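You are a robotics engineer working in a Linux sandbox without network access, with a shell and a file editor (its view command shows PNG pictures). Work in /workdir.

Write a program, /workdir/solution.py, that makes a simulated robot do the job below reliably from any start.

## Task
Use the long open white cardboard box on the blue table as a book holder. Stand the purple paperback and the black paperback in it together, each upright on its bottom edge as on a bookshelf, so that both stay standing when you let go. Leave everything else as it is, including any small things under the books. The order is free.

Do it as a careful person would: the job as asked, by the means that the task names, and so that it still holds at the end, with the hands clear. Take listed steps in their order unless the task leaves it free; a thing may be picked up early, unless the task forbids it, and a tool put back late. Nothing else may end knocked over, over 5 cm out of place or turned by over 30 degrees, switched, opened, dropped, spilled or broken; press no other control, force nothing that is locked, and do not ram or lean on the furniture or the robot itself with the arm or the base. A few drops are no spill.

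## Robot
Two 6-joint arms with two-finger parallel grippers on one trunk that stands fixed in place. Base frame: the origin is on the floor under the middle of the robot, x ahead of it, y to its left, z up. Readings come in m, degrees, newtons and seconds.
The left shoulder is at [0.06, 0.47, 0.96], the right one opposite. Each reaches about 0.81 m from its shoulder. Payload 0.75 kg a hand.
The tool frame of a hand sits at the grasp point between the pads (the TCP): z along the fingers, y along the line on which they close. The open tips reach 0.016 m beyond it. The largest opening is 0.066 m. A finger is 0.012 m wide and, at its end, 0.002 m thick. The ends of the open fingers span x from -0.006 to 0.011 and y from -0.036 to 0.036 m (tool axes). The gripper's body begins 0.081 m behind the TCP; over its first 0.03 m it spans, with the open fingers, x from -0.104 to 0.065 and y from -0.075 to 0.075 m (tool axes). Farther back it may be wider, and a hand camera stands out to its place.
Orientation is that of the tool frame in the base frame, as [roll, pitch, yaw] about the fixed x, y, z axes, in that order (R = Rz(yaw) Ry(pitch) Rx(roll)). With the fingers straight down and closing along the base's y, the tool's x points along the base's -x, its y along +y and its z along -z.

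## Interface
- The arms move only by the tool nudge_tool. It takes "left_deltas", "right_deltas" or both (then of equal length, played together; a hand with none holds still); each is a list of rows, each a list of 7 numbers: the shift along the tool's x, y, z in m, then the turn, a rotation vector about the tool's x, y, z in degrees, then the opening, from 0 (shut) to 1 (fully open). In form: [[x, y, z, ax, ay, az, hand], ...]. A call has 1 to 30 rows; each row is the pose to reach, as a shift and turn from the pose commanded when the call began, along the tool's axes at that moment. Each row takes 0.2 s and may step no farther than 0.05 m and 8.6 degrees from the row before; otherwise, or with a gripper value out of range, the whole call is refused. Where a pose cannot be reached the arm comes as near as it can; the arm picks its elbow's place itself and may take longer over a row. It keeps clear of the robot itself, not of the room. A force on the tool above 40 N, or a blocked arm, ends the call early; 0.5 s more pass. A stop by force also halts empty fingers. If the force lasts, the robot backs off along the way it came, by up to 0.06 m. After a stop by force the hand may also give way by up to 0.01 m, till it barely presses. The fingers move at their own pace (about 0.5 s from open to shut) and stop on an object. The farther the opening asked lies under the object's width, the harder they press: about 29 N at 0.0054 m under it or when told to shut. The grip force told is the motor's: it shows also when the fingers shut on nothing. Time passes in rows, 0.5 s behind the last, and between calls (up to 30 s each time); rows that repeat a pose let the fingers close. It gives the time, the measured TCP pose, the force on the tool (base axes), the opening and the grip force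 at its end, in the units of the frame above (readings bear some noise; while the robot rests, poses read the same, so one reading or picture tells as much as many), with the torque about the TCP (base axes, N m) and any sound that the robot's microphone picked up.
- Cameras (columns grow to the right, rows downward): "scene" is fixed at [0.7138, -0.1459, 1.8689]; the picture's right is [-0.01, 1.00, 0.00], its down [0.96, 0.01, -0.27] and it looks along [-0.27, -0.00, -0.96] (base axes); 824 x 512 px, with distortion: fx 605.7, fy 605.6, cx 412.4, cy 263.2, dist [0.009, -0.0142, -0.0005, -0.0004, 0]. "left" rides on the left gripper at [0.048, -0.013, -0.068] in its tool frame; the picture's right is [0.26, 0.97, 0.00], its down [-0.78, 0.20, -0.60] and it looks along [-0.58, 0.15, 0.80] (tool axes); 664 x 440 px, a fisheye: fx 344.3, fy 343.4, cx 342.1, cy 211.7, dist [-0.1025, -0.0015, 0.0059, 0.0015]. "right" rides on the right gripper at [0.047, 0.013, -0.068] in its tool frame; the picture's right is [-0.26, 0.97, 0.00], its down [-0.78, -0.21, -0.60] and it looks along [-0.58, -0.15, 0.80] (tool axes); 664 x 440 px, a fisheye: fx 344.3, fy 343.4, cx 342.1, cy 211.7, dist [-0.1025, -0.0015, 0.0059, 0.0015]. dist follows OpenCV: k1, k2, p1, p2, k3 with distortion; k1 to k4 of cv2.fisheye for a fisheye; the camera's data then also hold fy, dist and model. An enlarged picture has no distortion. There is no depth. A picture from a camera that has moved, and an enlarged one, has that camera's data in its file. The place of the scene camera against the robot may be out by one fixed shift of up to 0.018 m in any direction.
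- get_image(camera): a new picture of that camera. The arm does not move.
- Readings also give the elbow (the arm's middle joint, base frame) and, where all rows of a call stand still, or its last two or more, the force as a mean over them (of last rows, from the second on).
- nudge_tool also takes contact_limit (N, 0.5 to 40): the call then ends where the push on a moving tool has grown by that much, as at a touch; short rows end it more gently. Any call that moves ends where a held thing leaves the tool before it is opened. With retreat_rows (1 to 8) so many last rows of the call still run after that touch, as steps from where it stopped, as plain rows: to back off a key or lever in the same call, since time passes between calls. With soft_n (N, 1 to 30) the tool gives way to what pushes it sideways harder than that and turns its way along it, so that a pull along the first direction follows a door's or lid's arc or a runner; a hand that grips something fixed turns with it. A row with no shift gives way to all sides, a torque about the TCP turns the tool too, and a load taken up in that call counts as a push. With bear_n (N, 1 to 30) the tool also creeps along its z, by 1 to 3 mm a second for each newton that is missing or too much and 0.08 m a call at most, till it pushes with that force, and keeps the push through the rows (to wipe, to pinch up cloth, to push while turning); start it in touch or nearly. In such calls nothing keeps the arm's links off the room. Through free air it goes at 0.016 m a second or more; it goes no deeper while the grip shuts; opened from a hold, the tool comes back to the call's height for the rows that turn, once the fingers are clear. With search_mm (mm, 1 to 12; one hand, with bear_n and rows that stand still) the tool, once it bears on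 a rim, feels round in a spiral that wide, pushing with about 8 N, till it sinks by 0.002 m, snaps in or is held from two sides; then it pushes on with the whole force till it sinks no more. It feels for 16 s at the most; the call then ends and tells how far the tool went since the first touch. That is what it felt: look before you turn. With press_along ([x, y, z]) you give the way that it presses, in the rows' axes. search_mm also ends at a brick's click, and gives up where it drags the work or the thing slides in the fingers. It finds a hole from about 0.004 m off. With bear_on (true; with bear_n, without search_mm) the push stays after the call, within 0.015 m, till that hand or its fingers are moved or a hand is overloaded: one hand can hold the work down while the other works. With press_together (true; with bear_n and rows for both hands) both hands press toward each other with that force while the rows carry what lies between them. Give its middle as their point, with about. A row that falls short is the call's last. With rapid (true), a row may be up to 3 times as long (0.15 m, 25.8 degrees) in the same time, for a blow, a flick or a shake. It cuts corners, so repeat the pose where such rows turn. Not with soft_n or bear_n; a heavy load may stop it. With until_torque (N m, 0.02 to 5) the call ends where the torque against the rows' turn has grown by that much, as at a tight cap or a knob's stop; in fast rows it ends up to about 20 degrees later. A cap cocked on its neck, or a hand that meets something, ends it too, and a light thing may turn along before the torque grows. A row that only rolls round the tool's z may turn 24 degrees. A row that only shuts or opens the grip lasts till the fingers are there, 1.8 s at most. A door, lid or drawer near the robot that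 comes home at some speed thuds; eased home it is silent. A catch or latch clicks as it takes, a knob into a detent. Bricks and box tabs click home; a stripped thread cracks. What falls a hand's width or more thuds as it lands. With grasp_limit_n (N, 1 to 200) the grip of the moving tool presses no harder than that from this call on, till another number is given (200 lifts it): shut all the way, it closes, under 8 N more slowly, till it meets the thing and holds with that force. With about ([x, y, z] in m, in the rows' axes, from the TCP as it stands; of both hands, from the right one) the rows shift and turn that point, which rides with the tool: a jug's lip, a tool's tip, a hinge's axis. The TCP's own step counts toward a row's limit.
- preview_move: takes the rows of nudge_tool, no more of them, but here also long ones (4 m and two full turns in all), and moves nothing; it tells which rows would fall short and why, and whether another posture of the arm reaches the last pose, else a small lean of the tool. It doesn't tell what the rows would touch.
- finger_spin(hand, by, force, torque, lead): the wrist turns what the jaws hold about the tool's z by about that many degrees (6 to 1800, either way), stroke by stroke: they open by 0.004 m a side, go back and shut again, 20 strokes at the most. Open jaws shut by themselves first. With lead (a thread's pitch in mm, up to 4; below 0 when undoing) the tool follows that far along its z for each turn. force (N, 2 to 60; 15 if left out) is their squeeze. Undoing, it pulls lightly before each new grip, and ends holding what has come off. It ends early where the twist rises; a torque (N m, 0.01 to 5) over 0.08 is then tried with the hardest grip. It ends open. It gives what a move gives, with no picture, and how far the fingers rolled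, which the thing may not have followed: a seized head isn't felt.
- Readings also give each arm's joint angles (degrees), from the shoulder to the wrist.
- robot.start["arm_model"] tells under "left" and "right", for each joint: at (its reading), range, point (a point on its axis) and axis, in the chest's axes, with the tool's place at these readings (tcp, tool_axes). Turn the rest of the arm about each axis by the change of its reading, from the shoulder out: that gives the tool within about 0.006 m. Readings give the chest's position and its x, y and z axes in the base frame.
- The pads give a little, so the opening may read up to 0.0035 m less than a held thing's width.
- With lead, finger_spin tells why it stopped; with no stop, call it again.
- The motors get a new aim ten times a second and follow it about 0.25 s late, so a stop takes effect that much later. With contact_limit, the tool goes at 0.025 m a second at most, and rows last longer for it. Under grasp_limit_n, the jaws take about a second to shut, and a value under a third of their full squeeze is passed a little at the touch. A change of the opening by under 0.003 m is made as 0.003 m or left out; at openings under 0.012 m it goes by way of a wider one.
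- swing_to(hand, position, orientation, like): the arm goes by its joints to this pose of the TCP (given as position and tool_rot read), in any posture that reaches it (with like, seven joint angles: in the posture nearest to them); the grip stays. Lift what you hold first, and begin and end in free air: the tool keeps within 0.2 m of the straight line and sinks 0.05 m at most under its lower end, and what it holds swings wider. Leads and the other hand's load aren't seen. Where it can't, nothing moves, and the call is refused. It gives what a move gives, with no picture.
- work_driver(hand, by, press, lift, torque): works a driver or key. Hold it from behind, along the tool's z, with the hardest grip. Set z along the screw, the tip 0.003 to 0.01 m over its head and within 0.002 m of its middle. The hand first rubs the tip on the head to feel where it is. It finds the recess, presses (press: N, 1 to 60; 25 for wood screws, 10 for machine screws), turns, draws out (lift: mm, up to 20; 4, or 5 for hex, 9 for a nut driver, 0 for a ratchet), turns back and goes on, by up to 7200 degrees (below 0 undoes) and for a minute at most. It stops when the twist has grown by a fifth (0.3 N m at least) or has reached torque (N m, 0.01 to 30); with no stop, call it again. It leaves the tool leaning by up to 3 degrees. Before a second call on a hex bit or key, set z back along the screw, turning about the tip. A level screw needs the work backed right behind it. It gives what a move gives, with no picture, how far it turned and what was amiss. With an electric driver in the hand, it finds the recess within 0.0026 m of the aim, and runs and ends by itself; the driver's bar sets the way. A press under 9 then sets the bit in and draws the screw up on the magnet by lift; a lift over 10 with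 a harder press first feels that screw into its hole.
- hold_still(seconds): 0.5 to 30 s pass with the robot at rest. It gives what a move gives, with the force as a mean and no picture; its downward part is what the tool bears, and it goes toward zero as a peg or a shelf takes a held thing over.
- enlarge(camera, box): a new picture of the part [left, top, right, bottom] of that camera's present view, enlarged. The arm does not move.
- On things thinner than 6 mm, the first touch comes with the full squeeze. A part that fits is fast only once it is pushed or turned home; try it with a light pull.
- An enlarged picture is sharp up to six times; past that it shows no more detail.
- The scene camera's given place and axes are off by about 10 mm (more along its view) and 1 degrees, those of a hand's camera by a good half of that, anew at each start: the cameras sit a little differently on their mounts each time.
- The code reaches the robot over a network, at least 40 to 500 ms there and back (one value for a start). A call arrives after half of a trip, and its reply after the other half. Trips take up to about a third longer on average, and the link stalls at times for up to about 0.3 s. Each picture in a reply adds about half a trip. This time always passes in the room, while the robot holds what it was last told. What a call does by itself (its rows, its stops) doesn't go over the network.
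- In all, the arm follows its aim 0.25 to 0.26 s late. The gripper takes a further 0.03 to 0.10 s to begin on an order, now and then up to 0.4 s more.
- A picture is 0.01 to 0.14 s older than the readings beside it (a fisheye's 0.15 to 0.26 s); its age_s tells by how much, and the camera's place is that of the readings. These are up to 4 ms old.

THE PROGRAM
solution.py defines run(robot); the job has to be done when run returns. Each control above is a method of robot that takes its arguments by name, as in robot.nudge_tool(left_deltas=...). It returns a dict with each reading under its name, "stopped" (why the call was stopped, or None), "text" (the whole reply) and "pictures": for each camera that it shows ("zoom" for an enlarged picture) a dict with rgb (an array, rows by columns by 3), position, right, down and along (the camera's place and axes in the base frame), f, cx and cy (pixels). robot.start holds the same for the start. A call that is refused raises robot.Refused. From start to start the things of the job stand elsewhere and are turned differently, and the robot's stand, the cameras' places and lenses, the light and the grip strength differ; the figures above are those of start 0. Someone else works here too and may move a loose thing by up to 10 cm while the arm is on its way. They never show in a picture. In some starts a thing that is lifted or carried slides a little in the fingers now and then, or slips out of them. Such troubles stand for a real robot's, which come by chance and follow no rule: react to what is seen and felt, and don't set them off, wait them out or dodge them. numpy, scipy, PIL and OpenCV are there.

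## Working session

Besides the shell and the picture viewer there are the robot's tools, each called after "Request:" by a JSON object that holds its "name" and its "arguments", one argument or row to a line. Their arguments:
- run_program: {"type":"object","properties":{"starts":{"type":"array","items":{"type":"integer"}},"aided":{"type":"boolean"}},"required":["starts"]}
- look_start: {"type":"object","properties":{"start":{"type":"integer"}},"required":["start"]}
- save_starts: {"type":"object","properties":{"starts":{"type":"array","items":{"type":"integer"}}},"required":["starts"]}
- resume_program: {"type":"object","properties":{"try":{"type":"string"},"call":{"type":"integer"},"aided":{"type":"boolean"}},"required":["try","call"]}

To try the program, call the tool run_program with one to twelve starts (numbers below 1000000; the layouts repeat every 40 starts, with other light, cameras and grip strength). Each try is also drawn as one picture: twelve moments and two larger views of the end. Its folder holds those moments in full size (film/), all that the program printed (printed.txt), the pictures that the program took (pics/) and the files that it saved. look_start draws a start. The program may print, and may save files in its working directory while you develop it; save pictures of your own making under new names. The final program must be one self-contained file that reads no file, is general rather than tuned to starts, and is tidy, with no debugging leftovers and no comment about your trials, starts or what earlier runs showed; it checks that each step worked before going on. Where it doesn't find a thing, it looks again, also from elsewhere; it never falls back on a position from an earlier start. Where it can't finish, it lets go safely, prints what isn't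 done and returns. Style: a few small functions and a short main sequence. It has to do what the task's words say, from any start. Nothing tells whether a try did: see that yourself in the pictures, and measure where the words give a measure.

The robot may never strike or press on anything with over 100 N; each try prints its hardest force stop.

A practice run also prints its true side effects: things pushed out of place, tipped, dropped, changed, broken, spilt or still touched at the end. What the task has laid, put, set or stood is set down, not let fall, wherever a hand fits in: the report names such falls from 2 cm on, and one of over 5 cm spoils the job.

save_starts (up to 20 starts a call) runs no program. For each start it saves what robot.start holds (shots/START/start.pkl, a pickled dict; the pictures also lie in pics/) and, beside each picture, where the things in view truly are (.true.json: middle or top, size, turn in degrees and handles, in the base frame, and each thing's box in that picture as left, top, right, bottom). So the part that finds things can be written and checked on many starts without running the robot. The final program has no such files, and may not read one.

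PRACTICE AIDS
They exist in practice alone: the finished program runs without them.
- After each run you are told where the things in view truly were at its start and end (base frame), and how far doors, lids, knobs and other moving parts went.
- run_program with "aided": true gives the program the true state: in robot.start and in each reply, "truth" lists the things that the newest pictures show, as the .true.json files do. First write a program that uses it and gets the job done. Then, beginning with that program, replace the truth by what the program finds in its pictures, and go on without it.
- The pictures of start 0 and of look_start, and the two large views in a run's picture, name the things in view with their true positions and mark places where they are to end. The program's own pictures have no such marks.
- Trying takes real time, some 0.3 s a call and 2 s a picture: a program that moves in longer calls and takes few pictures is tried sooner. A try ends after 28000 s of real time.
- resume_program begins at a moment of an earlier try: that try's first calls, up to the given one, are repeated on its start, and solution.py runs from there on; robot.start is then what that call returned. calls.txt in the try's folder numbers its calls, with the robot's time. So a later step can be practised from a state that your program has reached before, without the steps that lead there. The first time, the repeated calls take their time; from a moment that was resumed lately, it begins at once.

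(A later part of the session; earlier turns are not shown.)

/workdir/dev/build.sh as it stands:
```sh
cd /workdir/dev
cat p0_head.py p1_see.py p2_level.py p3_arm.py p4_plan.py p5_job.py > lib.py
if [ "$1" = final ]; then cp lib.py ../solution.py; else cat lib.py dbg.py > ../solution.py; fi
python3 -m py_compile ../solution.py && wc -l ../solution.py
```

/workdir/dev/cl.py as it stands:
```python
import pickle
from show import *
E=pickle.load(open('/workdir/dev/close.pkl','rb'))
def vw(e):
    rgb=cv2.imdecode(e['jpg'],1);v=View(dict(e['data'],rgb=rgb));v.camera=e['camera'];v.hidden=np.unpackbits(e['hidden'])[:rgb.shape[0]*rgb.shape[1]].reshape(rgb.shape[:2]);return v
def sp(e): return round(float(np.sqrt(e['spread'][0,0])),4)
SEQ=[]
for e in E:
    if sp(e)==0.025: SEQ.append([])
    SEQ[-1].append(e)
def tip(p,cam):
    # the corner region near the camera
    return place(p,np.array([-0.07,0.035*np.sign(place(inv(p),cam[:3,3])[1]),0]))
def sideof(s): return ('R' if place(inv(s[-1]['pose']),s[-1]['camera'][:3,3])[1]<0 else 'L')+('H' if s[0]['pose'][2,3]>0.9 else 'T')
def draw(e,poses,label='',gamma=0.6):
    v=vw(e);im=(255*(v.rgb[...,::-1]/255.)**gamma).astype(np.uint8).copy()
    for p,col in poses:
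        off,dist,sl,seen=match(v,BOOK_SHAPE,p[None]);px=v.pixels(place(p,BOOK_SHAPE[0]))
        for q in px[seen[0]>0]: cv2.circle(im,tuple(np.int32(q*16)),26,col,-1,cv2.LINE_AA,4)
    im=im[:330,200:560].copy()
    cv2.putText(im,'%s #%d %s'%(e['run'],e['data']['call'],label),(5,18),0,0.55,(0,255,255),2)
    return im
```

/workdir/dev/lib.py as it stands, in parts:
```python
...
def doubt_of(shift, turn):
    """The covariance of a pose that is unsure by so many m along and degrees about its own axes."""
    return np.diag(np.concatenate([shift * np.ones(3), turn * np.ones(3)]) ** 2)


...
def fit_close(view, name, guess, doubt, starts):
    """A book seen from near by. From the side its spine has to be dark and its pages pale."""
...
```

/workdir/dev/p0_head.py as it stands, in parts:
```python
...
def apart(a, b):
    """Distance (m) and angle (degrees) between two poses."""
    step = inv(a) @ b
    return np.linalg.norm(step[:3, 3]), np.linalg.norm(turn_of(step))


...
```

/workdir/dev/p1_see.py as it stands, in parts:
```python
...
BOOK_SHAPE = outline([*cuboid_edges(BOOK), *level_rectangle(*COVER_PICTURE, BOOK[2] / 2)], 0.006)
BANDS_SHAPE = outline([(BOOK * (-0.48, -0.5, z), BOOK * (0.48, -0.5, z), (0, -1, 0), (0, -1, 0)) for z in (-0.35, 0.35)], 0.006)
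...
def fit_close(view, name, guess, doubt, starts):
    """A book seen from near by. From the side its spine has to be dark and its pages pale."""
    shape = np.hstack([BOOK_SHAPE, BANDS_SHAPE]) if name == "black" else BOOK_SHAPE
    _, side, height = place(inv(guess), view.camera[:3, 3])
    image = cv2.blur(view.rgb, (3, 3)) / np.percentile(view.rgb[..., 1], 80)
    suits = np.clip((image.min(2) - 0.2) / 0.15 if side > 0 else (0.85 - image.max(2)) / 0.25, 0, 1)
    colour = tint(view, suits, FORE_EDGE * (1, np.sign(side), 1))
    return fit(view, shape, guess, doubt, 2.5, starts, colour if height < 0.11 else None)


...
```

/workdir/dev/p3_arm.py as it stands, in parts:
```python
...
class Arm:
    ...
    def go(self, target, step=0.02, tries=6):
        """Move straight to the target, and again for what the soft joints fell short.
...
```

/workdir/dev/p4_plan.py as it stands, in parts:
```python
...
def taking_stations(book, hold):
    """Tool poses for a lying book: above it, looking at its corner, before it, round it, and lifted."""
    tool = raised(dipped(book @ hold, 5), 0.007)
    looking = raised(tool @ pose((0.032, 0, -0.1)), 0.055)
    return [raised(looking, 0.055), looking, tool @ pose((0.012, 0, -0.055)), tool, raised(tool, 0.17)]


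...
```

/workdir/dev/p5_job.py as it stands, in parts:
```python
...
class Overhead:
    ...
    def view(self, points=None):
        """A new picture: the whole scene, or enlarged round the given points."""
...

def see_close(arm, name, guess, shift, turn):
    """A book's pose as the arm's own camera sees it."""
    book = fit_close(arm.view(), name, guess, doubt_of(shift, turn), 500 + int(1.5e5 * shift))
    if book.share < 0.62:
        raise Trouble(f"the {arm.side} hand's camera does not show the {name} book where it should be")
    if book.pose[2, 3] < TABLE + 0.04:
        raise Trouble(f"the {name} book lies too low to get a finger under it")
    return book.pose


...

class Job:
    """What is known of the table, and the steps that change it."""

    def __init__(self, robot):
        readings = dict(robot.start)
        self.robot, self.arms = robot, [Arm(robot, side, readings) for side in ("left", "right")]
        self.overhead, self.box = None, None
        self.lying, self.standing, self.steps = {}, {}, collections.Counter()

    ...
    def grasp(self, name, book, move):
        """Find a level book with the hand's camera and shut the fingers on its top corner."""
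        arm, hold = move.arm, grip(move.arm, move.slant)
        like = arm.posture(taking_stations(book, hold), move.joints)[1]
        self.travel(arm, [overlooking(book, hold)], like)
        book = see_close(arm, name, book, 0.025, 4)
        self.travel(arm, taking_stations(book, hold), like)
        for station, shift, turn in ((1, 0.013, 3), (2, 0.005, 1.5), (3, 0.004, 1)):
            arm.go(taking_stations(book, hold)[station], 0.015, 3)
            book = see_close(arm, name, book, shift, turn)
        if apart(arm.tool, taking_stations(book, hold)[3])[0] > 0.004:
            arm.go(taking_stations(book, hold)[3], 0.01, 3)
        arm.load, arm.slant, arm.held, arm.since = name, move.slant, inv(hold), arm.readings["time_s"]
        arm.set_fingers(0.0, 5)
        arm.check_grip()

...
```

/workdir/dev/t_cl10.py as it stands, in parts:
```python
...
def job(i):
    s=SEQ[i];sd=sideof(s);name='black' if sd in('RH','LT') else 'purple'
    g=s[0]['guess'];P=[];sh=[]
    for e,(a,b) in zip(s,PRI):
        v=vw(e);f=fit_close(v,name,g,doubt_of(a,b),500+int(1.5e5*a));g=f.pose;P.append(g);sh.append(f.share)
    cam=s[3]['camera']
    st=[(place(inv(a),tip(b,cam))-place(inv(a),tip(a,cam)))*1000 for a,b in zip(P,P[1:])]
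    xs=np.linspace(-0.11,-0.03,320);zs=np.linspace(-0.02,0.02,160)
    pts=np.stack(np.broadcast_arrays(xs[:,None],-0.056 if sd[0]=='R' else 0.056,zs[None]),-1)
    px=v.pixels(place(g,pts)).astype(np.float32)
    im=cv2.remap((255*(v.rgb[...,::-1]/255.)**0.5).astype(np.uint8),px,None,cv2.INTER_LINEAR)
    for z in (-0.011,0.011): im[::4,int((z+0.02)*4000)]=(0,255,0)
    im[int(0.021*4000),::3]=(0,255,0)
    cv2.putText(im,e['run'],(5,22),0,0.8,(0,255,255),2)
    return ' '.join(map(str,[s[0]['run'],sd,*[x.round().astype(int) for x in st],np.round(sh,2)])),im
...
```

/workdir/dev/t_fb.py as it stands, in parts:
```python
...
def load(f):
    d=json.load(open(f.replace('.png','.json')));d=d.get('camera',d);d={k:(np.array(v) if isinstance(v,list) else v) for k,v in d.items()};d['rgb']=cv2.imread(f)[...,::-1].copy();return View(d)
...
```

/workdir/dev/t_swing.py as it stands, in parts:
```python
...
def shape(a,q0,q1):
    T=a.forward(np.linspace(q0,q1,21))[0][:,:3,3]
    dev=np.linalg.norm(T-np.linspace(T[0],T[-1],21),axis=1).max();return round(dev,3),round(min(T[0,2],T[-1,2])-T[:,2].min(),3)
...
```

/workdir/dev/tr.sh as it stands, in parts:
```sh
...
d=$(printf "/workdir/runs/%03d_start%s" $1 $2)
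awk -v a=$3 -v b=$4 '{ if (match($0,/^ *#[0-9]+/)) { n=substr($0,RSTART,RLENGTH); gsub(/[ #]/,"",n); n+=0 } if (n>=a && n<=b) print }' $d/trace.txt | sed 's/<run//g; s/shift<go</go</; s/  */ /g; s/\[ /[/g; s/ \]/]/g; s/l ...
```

View /workdir/view/a.png

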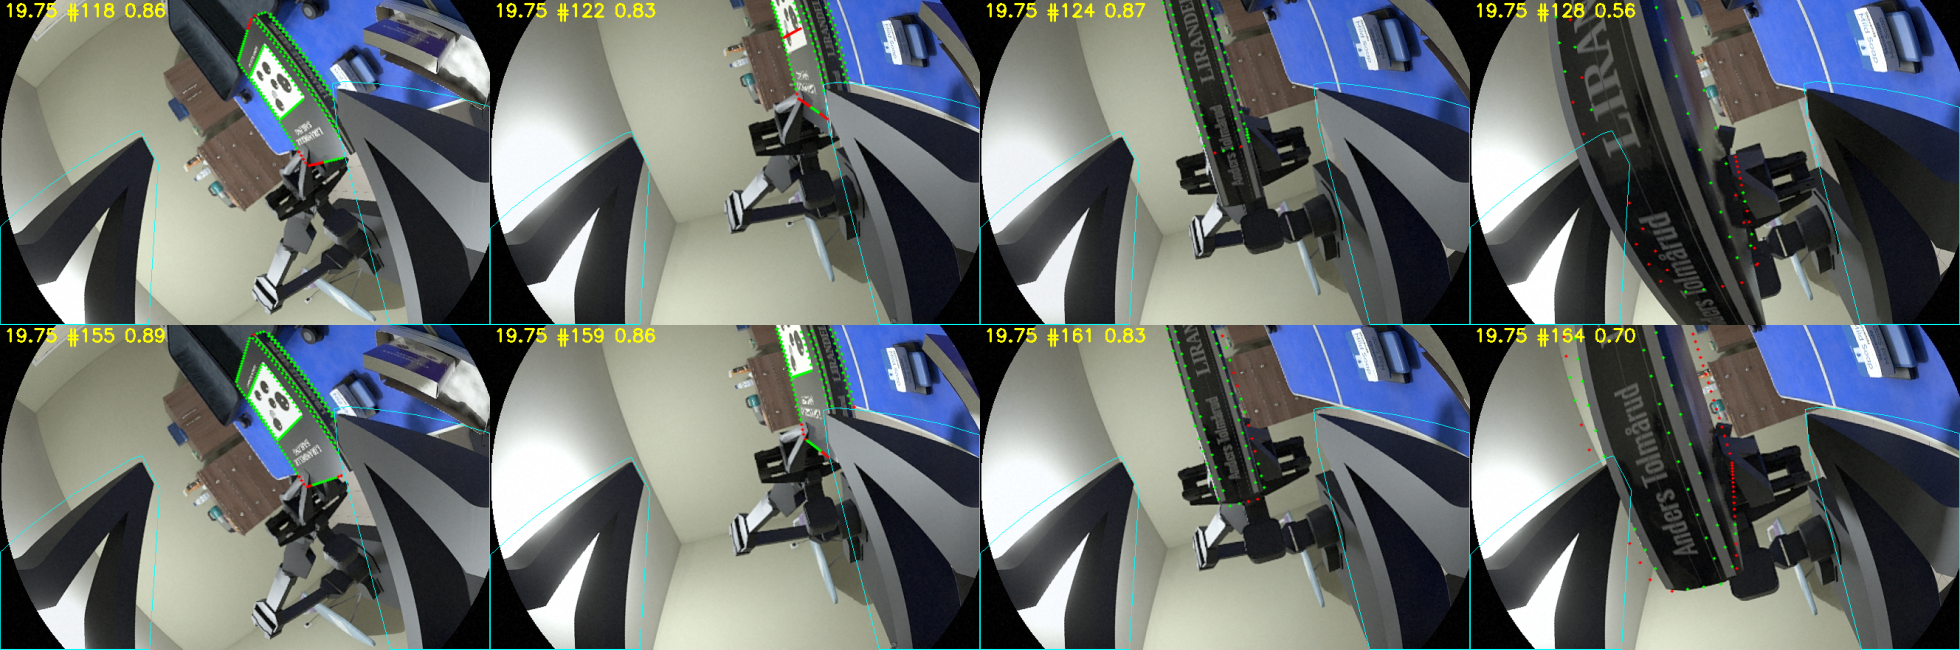

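```bash
cd /workdir/dev; python3 - <<'EOF'
s=open('p1_see.py').read()
a='''    shape = np.hstack([BOOK_SHAPE, BANDS_SHAPE]) if name == "black" else BOOK_SHAPE
'''
assert a in s
s=s.replace(a,'''    shape = np.hstack([BOOK_SHAPE, BANDS_SHAPE] if name == "black" else [BOOK_SHAPE])
    shape[1] *= (1, 2.5, 2.5)
''')
open('p1_see.py','w').write(s)
EOF
sh build.sh; OMP_NUM_THREADS=1 python3 t_cl10.py 0.008 0.007 RH LH;  sed 's/  */ /g; s/\[ /[/g' o1.txt
```

```text
1216 ../solution.py
13.12 LH [27 12 1] [1 3 -3] [-2 0 1] [0.91 0.73 0.89 0.83]
13.16 RH [31 -24 -6] [7 0 9] [-9 5 2] [0.83 0.88 0.9 0.83]
13.17 RH [19 7 -11] [-8 -6 9] [2 -10 -3] [0.84 0.77 0.86 0.85]
13.3 RH [11 -18 -13] [10 6 -2] [-15 -8 -4] [0.84 0.87 0.84 0.91]
14.16 RH [33 -26 0] [3 -10 4] [-8 14 3] [0.75 0.88 0.93 0.91]
14.23 RH [4 0 0] [5 5 3] [-3 -1 2] [0.84 0.87 0.88 0.89]
14.26 RH [-8 5 -5] [4 5 1] [-2 -2 1] [0.81 0.89 0.88 0.87]
14.27 LH [16 0 -5] [-4 -3 2] [-1 1 2] [0.92 0.79 0.91 0.95]
14.3 RH [12 -19 -12] [-4 8 -3] [-1 -9 -2] [0.84 0.84 0.86 0.89]
17.23 RH [7 0 -2] [2 7 2] [-2 -1 1] [0.85 0.86 0.87 0.92]
17.24 LH [0 -2 1] [-2 -7 3] [1 2 0] [0.91 0.84 0.93 0.89]
17.25 RH [-3 6 -2] [-2 19 5] [1 -9 4] [0.84 0.87 0.9 0.89]
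17.29 RH [-17 8 0] [0 11 4] [-1 3 2] [0.86 0.86 0.89 0.85]
17.3 RH [11 -19 -14] [10 7 -1] [-8 -13 -3] [0.83 0.87 0.84 0.9 ]
17.30 LH [9 7 6] [-2 -13 0] [-1 1 1] [0.92 0.79 0.91 0.94]
17.32 LH [-2 -9 4] [-1 -7 2] [-2 3 3] [0.89 0.83 0.92 0.93]
18.104 LH [1 2 0] [-2 -8 2] [1 5 0] [0.9 0.81 0.93 0.89]
18.281 LH [1 -2 0] [-5 -10 6] [0 1 1] [0.9 0.8 0.91 0.96]
18.33 LH [12 4 -6] [-9 4 1] [4 3 -1] [0.92 0.77 0.86 0.95]
18.34 RH [8 -7 0] [2 5 2] [-2 -3 0] [0.83 0.91 0.86 0.93]
18.35 RH [-18 17 -4] [-3 3 4] [-11 17 10] [0.84 0.89 0.86 0.9 ]
18.35 RH [-18 18 -4] [-3 2 2] [-5 11 11] [0.85 0.9 0.88 0.83]
18.36 RH [21 0 -4] [19 3 1] [-3 -10 0] [0.79 0.77 0.81 0.81]
18.37 RH [-6 1 -1] [0 12 3] [-2 -7 0] [0.84 0.85 0.87 0.88]
18.38 RH [17 -14 -7] [0 10 0] [-4 -6 0] [0.85 0.81 0.86 0.86]
18.39 LH [0 -6 6] [1 -9 1] [2 4 1] [0.9 0.75 0.93 0.95]
18.457 RH [11 -11 -1] [-4 10 -1] [2 -10 -4] [0.84 0.85 0.86 0.88]
19.42 LH [0 -6 3] [2 -1 0] [0 -2 2] [0.91 0.77 0.91 0.94]
19.43 RH [11 -19 -12] [-1 6 -4] [-7 -6 -4] [0.84 0.82 0.87 0.86]
19.52 LH [26 14 4] [-1 -2 -2] [-3 4 -3] [0.93 0.82 0.93 0.95]
19.54 RH [5 16 -8] [-7 -6 10] [-2 -5 -3] [0.84 0.78 0.93 0.87]
19.57 RH [14 -7 3] [-1 10 -3] [-1 -8 -4] [0.84 0.79 0.86 0.9 ]
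19.61 LH [-17 -10 1] [0 -4 3] [1 6 -1] [0.89 0.82 0.9 0.96]
19.66 RH [-9 8 -6] [6 9 -2] [-3 -9 2] [0.81 0.87 0.92 0.91]
19.72 LH [-2 -12 4] [-8 -5 4] [4 3 1] [0.9 0.76 0.93 0.95]
19.75 RH [-21 16 -5] [1 19 11] [-12 -8 14] [0.85 0.82 0.86 0.79]
19.75 RH [-22 16 -9] [0 23 11] [-10 -8 13] [0.89 0.85 0.86 0.8 ]
19.76 RH [19 -9 -4] [-8 6 -4] [-6 -4 0] [0.79 0.85 0.84 0.9 ]
19.79 LH [0 -17 3] [-1 1 5] [2 4 0] [0.89 0.71 0.93 0.88]
```

View /workdir/view/a.png

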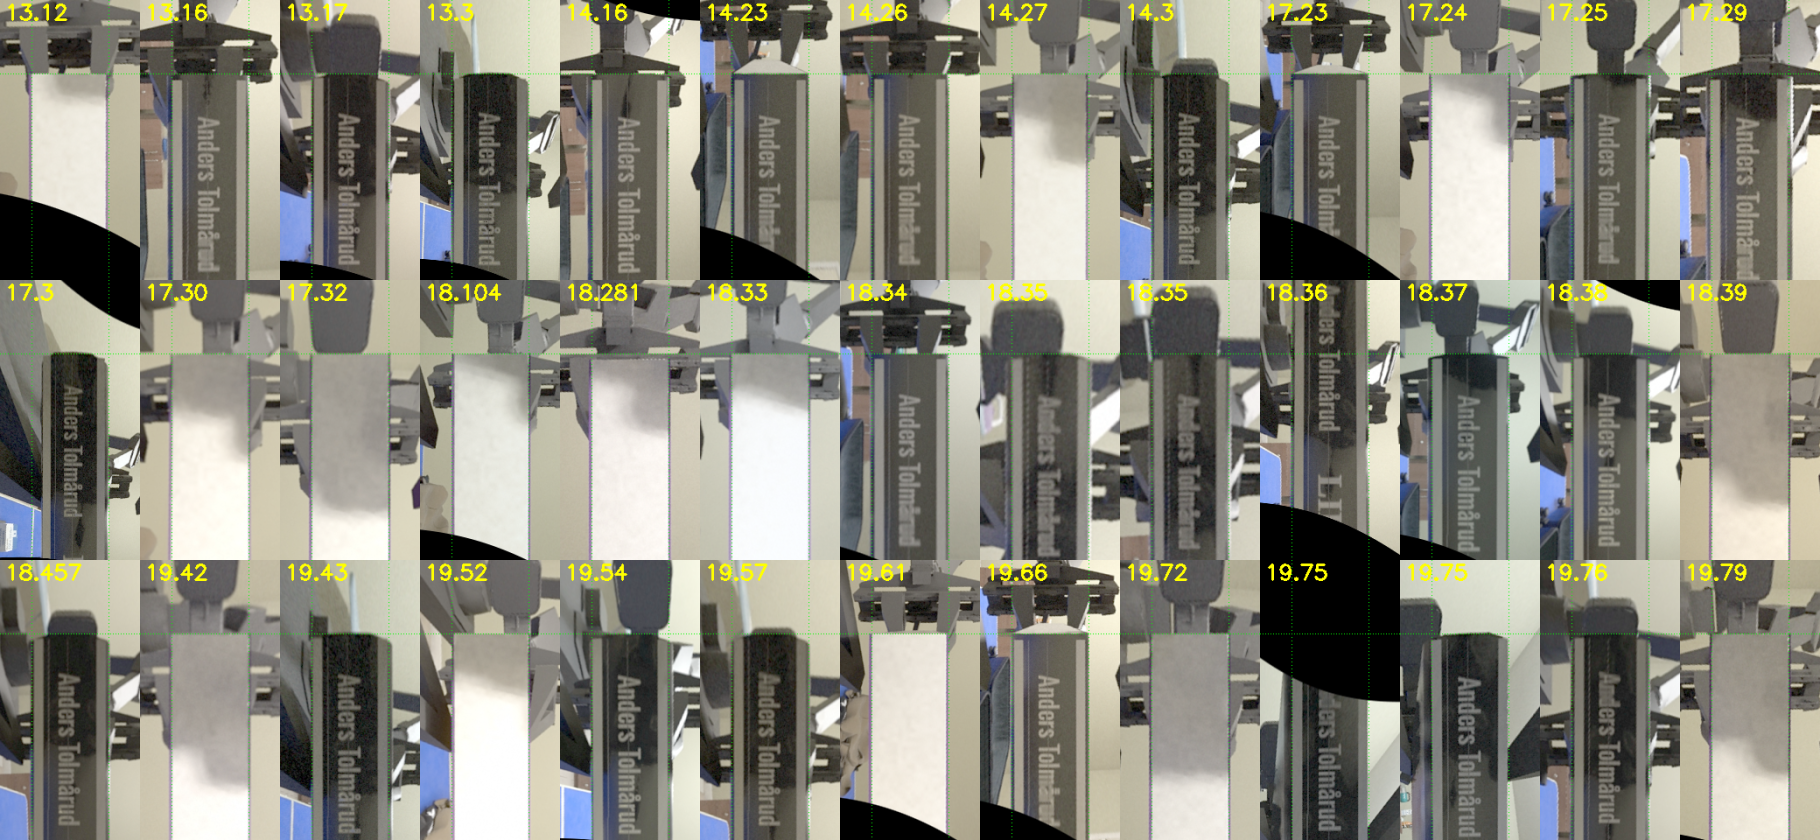

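```bash
cd /workdir/dev; sed -i 's/f=fit_close(v,name,g,doubt_of(a,b),/f=fit_close(v,name,g,doubt_of(a*np.array([0.65 if a<0.01 else 1,1,1]),b),/' t_cl10.py; OMP_NUM_THREADS=1 python3 t_cl10.py 0.008 0.007 RH;  sed 's/  */ /g; s/\[ /[/g' o1.txt; cp ../view/a.png ../view/b.png;  OMP_NUM_THREADS=1 python3 t_cl10.py 0.008 0.007 RT LT; awk '{print $(NF-3),$(NF-2),$(NF-1),$NF}' o1.txt | tr -d '[]' | tr ' ' '\n' | grep '^0\.' | sort -n | head -5 | tr '\n' ' '
```

```text
13.16 RH [31 -24 -6] [7 0 9] [-9 5 2] [0.83 0.88 0.9 0.83]
13.17 RH [19 7 -11] [-8 -6 9] [2 -10 -3] [0.84 0.77 0.86 0.85]
13.3 RH [11 -18 -13] [-2 6 -2] [-3 -9 -4] [0.84 0.87 0.82 0.91]
14.16 RH [33 -26 0] [3 -10 4] [-8 14 3] [0.75 0.88 0.93 0.91]
14.23 RH [4 0 0] [5 5 3] [-3 -1 2] [0.84 0.87 0.88 0.89]
14.26 RH [-8 5 -5] [4 5 1] [-2 -2 1] [0.81 0.89 0.88 0.87]
14.3 RH [12 -19 -12] [-4 8 -3] [-1 -9 -2] [0.84 0.84 0.86 0.89]
17.23 RH [7 0 -2] [2 7 2] [-2 -1 1] [0.85 0.86 0.87 0.92]
17.25 RH [-3 6 -2] [-2 19 5] [1 -9 4] [0.84 0.87 0.9 0.89]
17.29 RH [-17 8 0] [0 11 4] [-1 3 2] [0.86 0.86 0.89 0.85]
17.3 RH [11 -19 -14] [0 3 -2] [2 -9 -3] [0.83 0.87 0.82 0.9 ]
18.34 RH [8 -7 0] [2 5 2] [-2 -3 0] [0.83 0.91 0.86 0.93]
18.35 RH [-18 17 -4] [-3 3 4] [1 17 10] [0.84 0.89 0.86 0.88]
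18.35 RH [-18 18 -4] [-3 2 2] [-5 11 11] [0.85 0.9 0.88 0.83]
18.36 RH [21 0 -4] [0 3 0] [-13 -9 0] [0.79 0.77 0.77 0.88]
18.37 RH [-6 1 -1] [0 11 2] [-2 -6 1] [0.84 0.85 0.89 0.88]
18.38 RH [17 -14 -7] [0 10 0] [-4 -6 0] [0.85 0.81 0.86 0.86]
18.457 RH [11 -11 -1] [-3 8 -2] [1 -8 -4] [0.84 0.85 0.86 0.88]
19.43 RH [11 -19 -12] [-1 6 -4] [-6 -6 -5] [0.84 0.82 0.87 0.86]
19.54 RH [5 16 -8] [-7 -6 10] [-2 -5 -3] [0.84 0.78 0.93 0.87]
19.57 RH [14 -7 3] [-1 10 -3] [-1 -8 -4] [0.84 0.79 0.86 0.9 ]
19.66 RH [-9 8 -6] [6 9 -2] [-3 -9 2] [0.81 0.87 0.92 0.91]
19.75 RH [-21 16 -5] [0 20 11] [-9 -8 13] [0.85 0.82 0.85 0.76]
19.75 RH [-22 16 -9] [2 18 11] [-12 -3 14] [0.89 0.85 0.84 0.8 ]
19.76 RH [19 -9 -4] [-8 6 -4] [-6 -3 0] [0.79 0.85 0.84 0.9 ]0.76 0.78 0.79 0.79 0.79 
```

View /workdir/view/b.png

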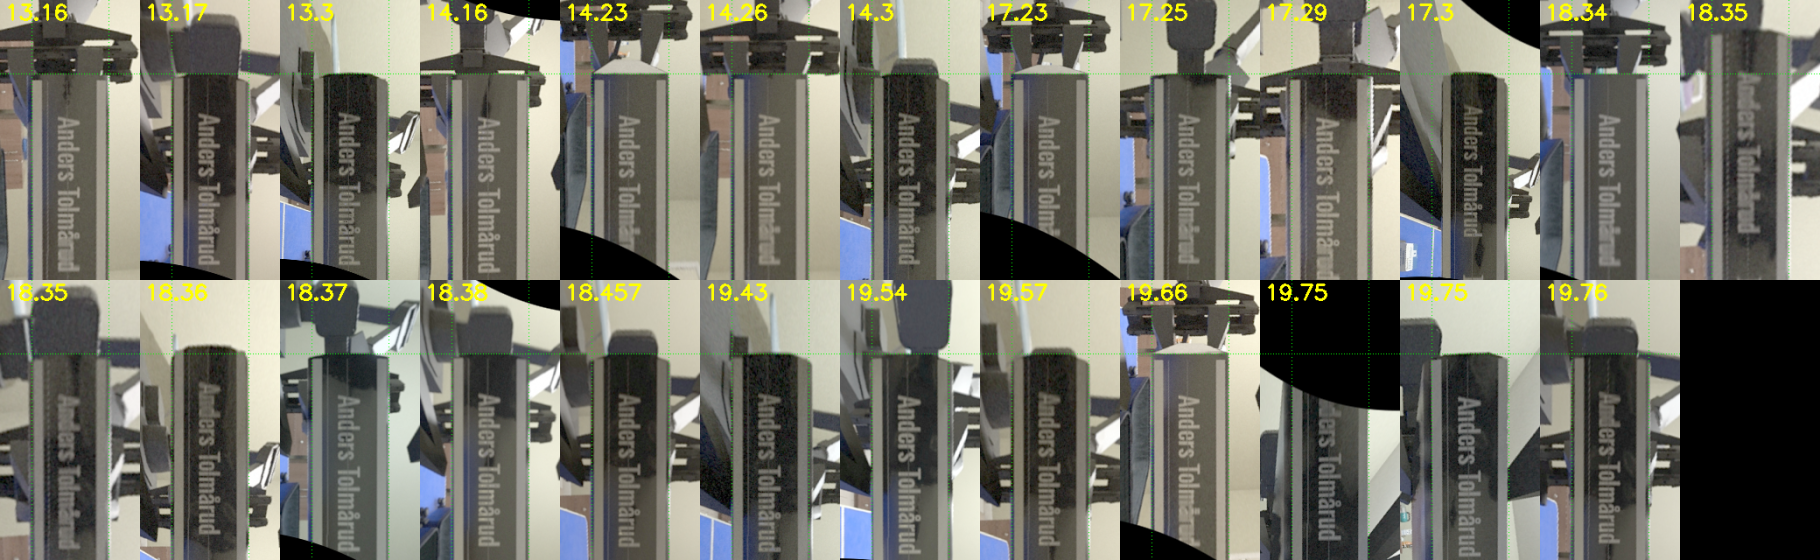

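View /workdir/view/a.png

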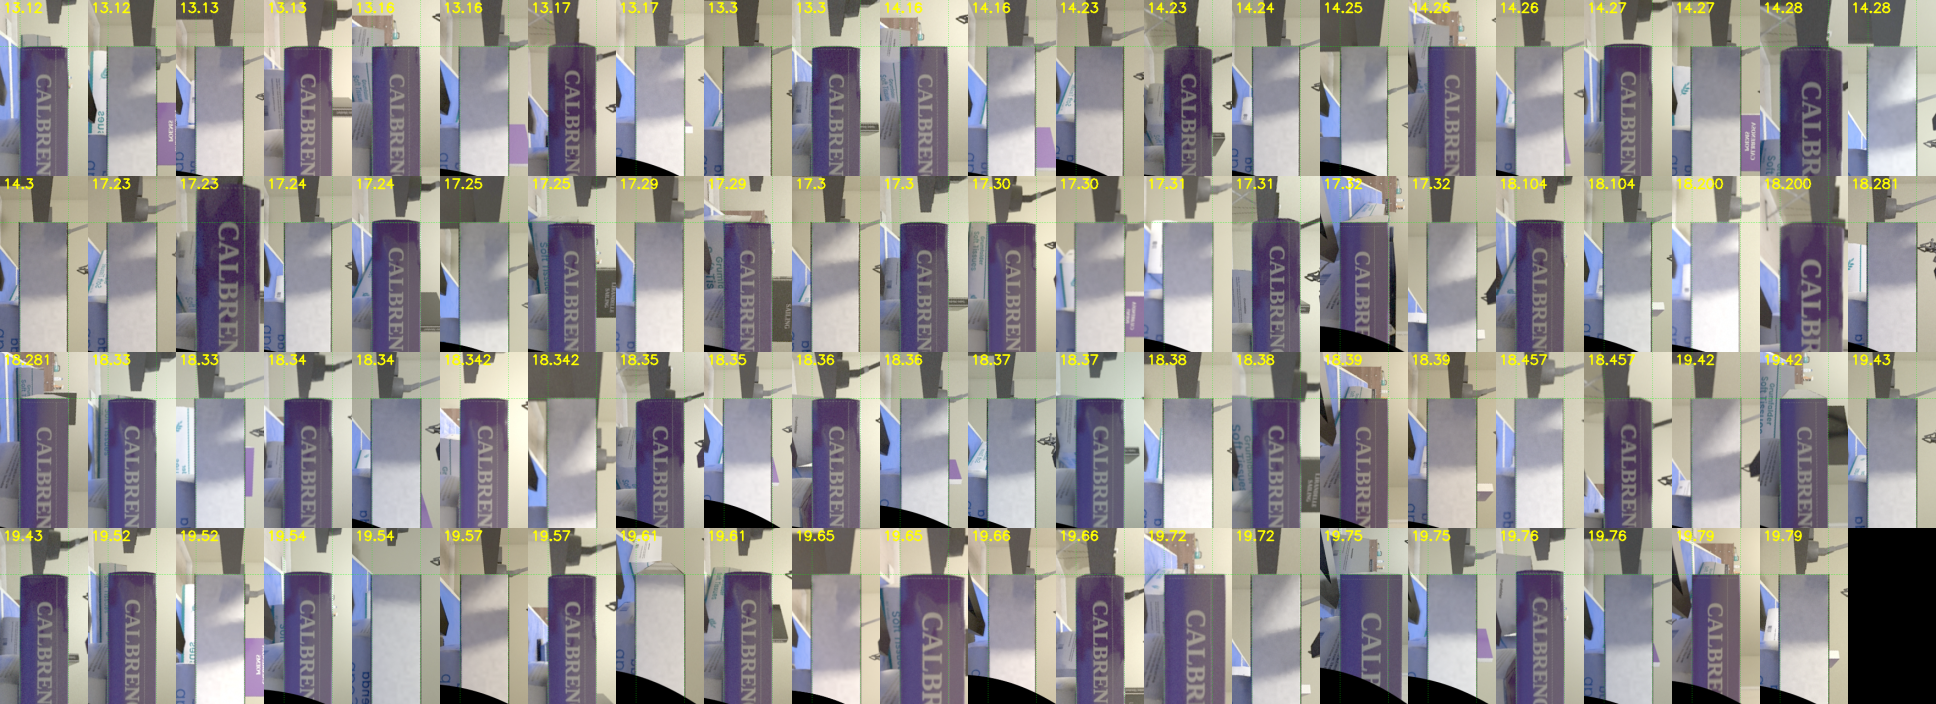

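```bash
cd /workdir/dev; python3 - <<'EOF'
def sub(s,a,b):
    assert s.count(a)==1,(s.count(a),a)
    return s.replace(a,b)
s=open('p5_job.py').read()
s=sub(s,'''def see_close(arm, name, guess, shift, turn):
    """A book's pose as the arm's own camera sees it."""
    book = fit_close(arm.view(), name, guess, doubt_of(shift, turn), 500 + int(1.5e5 * shift))
''','''def see_close(arm, name, guess, along, across, turn):
    """A book's pose as the arm's own camera sees it; the guess may be out by so many m and degrees."""
    book = fit_close(arm.view(), name, guess, doubt_of((along, across, across), turn), 500 + int(1.5e5 * across))
''')
s=sub(s,'''book, 0.025, 4)''','''book, 0.025, 0.025, 4)''')
a=s.index("        for station, shift, turn in ((1, 0.013");b=s.index("        arm.load, arm.slant, arm.held, arm.since =")
s=s[:a]+'''        for station, *doubt in APPROACH:
            tool = taking_stations(book, hold)[station]
            if apart(arm.tool, tool)[0] < 0.005:
                break
            arm.go(tool, 0.015, 3)
            book = see_close(arm, name, book, *doubt)
'''+s[b:]
s=sub(s,'''class Job:''','''APPROACH = [(1, 0.013, 0.013, 3), (2, 0.005, 0.008, 1.5), (3, 0.005, 0.007, 1.2), *2 * [(3, 0.003, 0.004, 1)]]


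class Job:''')
open('p5_job.py','w').write(s)
EOF
sh build.sh; for s in 57 76; do grep -E "SURVEY|PLAN|see_close" ../runs/019_start$s/trace.txt | sed 's/  */ /g' | cut -c1-170 | head -30; done; python3 - <<'EOF'
import json,glob
for s in (17,36):
    print([ (t['centre'],t['yaw'],t.get('tilt')) for t in json.load(open(glob.glob('/workdir/shots/%d/pics/*scene.true.json'%s)[0])) if t['name']=='paperback'] if True else '')
EOF
```

```text
1220 ../solution.py
SURVEY box [ 0.594 -0.078 0.72 ] 86 {'purple': (array([ 0.547, -0.239, 0.801]), -8), 'black': (array([0.546, 0.26 , 0.8 ]), -4)} {}
PLAN black left 60 right 75 [ 0. -0.025 1. ] 1.59
 fit see_close<grasp book share 0.93 n312 at [0.532 0.253 0.798] h-6.6 lean(y,z) [0.5 1. ] step [-14. -8. -2.] [ 1. -0.5 -2.6]
 fit see_close<grasp book share 0.89 n312 at [0.54 0.25 0.806] h-5.5 lean(y,z) [ 1.7 -0.5] step [ 8. -1. 7.] [-1.5 -1.2 1.1]
 fit see_close<grasp book share 0.92 n312 at [0.54 0.251 0.804] h-5.3 lean(y,z) [ 1.4 -0.6] step [-1. 1. -2.] [-0.1 0.3 0.3]
 fit see_close<grasp book share 0.95 n312 at [0.54 0.252 0.804] h-5.2 lean(y,z) [ 1.4 -0.6] step [1. 0. 0.] [-0. -0. 0.1]
 fit see_close<grasp book share 0.84 n312 at [ 0.554 -0. 1.038] h-0.9 lean(y,z) [-5.5 1.1] step [ 4. -0. 8.] [ 1.1 5.5 -1. ]
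 fit see_close<grasp book share 0.82 n312 at [ 0.568 -0.006 1.04 ] h-1.0 lean(y,z) [-5.4 2.7] step [14. -6. 3.] [ 1.6 -0. -0.1]
 fit see_close<grasp book share 0.88 n312 at [0.568 0. 1.038] h-1.3 lean(y,z) [-5.9 3. ] step [-1. 7. -3.] [ 0.4 0.5 -0.3]
 fit see_close<grasp book share 0.86 n312 at [ 0.565 -0.006 1.035] h-1.9 lean(y,z) [-5.4 3.7] step [-3. -7. -3.] [ 0.7 -0.5 -0.6]
SURVEY box [ 0.593 -0.078 0.72 ] 86 {'purple': (array([ 0.547, -0.239, 0.801]), -8), 'black': (array([0.54 , 0.251, 0.805]), -5)} {}
PLAN black right 75 right 75 [ 0. -0.025 1. ] 0.7
SURVEY box [ 0.592 -0.078 0.72 ] 85 {'purple': (array([ 0.547, -0.239, 0.804]), -8)} {'black': array([ 0.003, -0.022, 0.094])}
PLAN purple right 60 right 60 [-0.032 0.028 1. ] 0.42
 fit see_close<grasp book share 0.90 n256 at [ 0.556 -0.244 0.819] h-11.1 lean(y,z) [-2.3 7.4] step [10. -4. 15.] [ 7.5 2.1 -3.1]
 fit see_close<grasp book share 0.88 n256 at [ 0.568 -0.264 0.805] h-11.6 lean(y,z) [-2. 6.3] step [ 15. -18. -11.] [-1.1 -0.3 -0.4]
 fit see_close<grasp book share 0.91 n256 at [ 0.568 -0.263 0.803] h-11.8 lean(y,z) [-2.2 6.4] step [ 0. 0. -2.] [ 0.1 0.2 -0.2]
 fit see_close<grasp book share 0.91 n256 at [ 0.563 -0.261 0.804] h-12.3 lean(y,z) [-2.6 6.3] step [-5. 1. -0.] [-0.1 0.3 -0.6]
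SURVEY box [ 0.592 -0.077 0.72 ] 86 {'purple': (array([ 0.559, -0.261, 0.799]), -13)} {'black': array([ 0.003, -0.022, 0.094])}
PLAN purple right 60 right 60 [-0.032 0.028 1. ] 0.39
SURVEY box [ 0.592 -0.077 0.72 ] 85 {} {'black': array([ 0.003, -0.022, 0.094]), 'purple': array([-0.03 , 0.028, 0.1 ])}
SURVEY box [ 0.453 -0.071 0.72 ] 55 {'purple': (array([ 0.49 , -0.229, 0.809]), -7), 'black': (array([0.488, 0.267, 0.802]), -4)} {}
PLAN purple right 60 right 60 [ 0.018 -0.025 1. ] 0.37
 fit see_close<grasp book share 0.88 n256 at [ 0.515 -0.242 0.816] h-8.7 lean(y,z) [-2.4 0.9] step [ 27. -10. 7.] [ 1. 2.4 -1.9]
 fit see_close<grasp book share 0.87 n256 at [ 0.532 -0.26 0.818] h-11.0 lean(y,z) [0.2 0.4] step [ 20. -15. 3.] [-0.5 -2.6 -2.2]
 fit see_close<grasp book share 0.82 n256 at [ 0.528 -0.264 0.815] h-11.4 lean(y,z) [0.2 0.5] step [-4. -5. -3.] [ 0.2 0. -0.4]
 fit see_close<grasp book share 0.92 n256 at [ 0.525 -0.26 0.815] h-12.3 lean(y,z) [0.2 0.6] step [-3. 3. -0.] [ 0. -0. -0.9]
SURVEY box [ 0.453 -0.071 0.72 ] 55 {'purple': (array([ 0.522, -0.259, 0.816]), -12), 'black': (array([0.488, 0.267, 0.802]), -4)} {}
PLAN purple right 60 right 60 [ 0.018 -0.025 1. ] 0.3
SURVEY box [ 0.452 -0.071 0.72 ] 55 {'black': (array([0.488, 0.267, 0.804]), -4)} {'purple': array([ 0.018, -0.023, 0.089])}
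PLAN black left 60 right 75 [-0.017 0.027 1. ] 1.19
 fit see_close<grasp book share 0.93 n312 at [0.509 0.269 0.8 ] h-0.9 lean(y,z) [0.6 0.4] step [22. 3. -4.] [ 0.5 -0.6 3.5]
 fit see_close<grasp book share 0.85 n312 at [0.508 0.268 0.791] h-1.4 lean(y,z) [0.3 1.1] step [ -2. -2. -10.] [ 0.7 0.2 -0.5]
 fit see_close<grasp book share 0.92 n312 at [0.503 0.265 0.792] h-0.7 lean(y,z) [-0.3 1.2] step [-5. -3. 1.] [0.1 0.6 0.8]
 fit see_close<grasp book share 0.95 n312 at [0.503 0.268 0.793] h-1.1 lean(y,z) [-0.1 1.3] step [-0. 4. 1.] [ 0.1 -0.2 -0.4]
 fit see_close<grasp book share 0.81 n312 at [ 0.562 -0.016 1.049] h-2.8 lean(y,z) [2.9 0.9] step [ 12. -16. 19.] [ 0.8 -2.9 -2.8]
 fit see_close<grasp book share 0.83 n312 at [ 0.582 -0.028 1.045] h-5.2 lean(y,z) [2.6 0.8] step [ 21. -11. -5.] [-0.2 0.2 -2.3]
 fit see_close<grasp book share 0.87 n312 at [ 0.575 -0.025 1.041] h-6.2 lean(y,z) [2.9 1.2] step [-8. 2. -3.] [ 0.4 -0.3 -1. ]
 fit see_close<grasp book share 0.92 n312 at [ 0.569 -0.028 1.04 ] h-7.1 lean(y,z) [2.5 1.3] step [-6. -4. -1.] [ 0.1 0.4 -0.9]
SURVEY box [ 0.452 -0.071 0.72 ] 55 {'black': (array([0.502, 0.268, 0.792]), -1)} {'purple': array([ 0.018, -0.023, 0.089])}
PLAN black right 75 right 75 [-0.017 0.027 1. ] 0.4
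SURVEY box [ 0.452 -0.071 0.72 ] 55 {} {'purple': array([ 0.018, -0.023, 0.089]), 'black': array([-0.016, 0.027, 0.09 ])}Traceback (most recent call last):
  File "<stdin>", line 3, in <module>
TypeError: string indices must be integers, not 'str'
```

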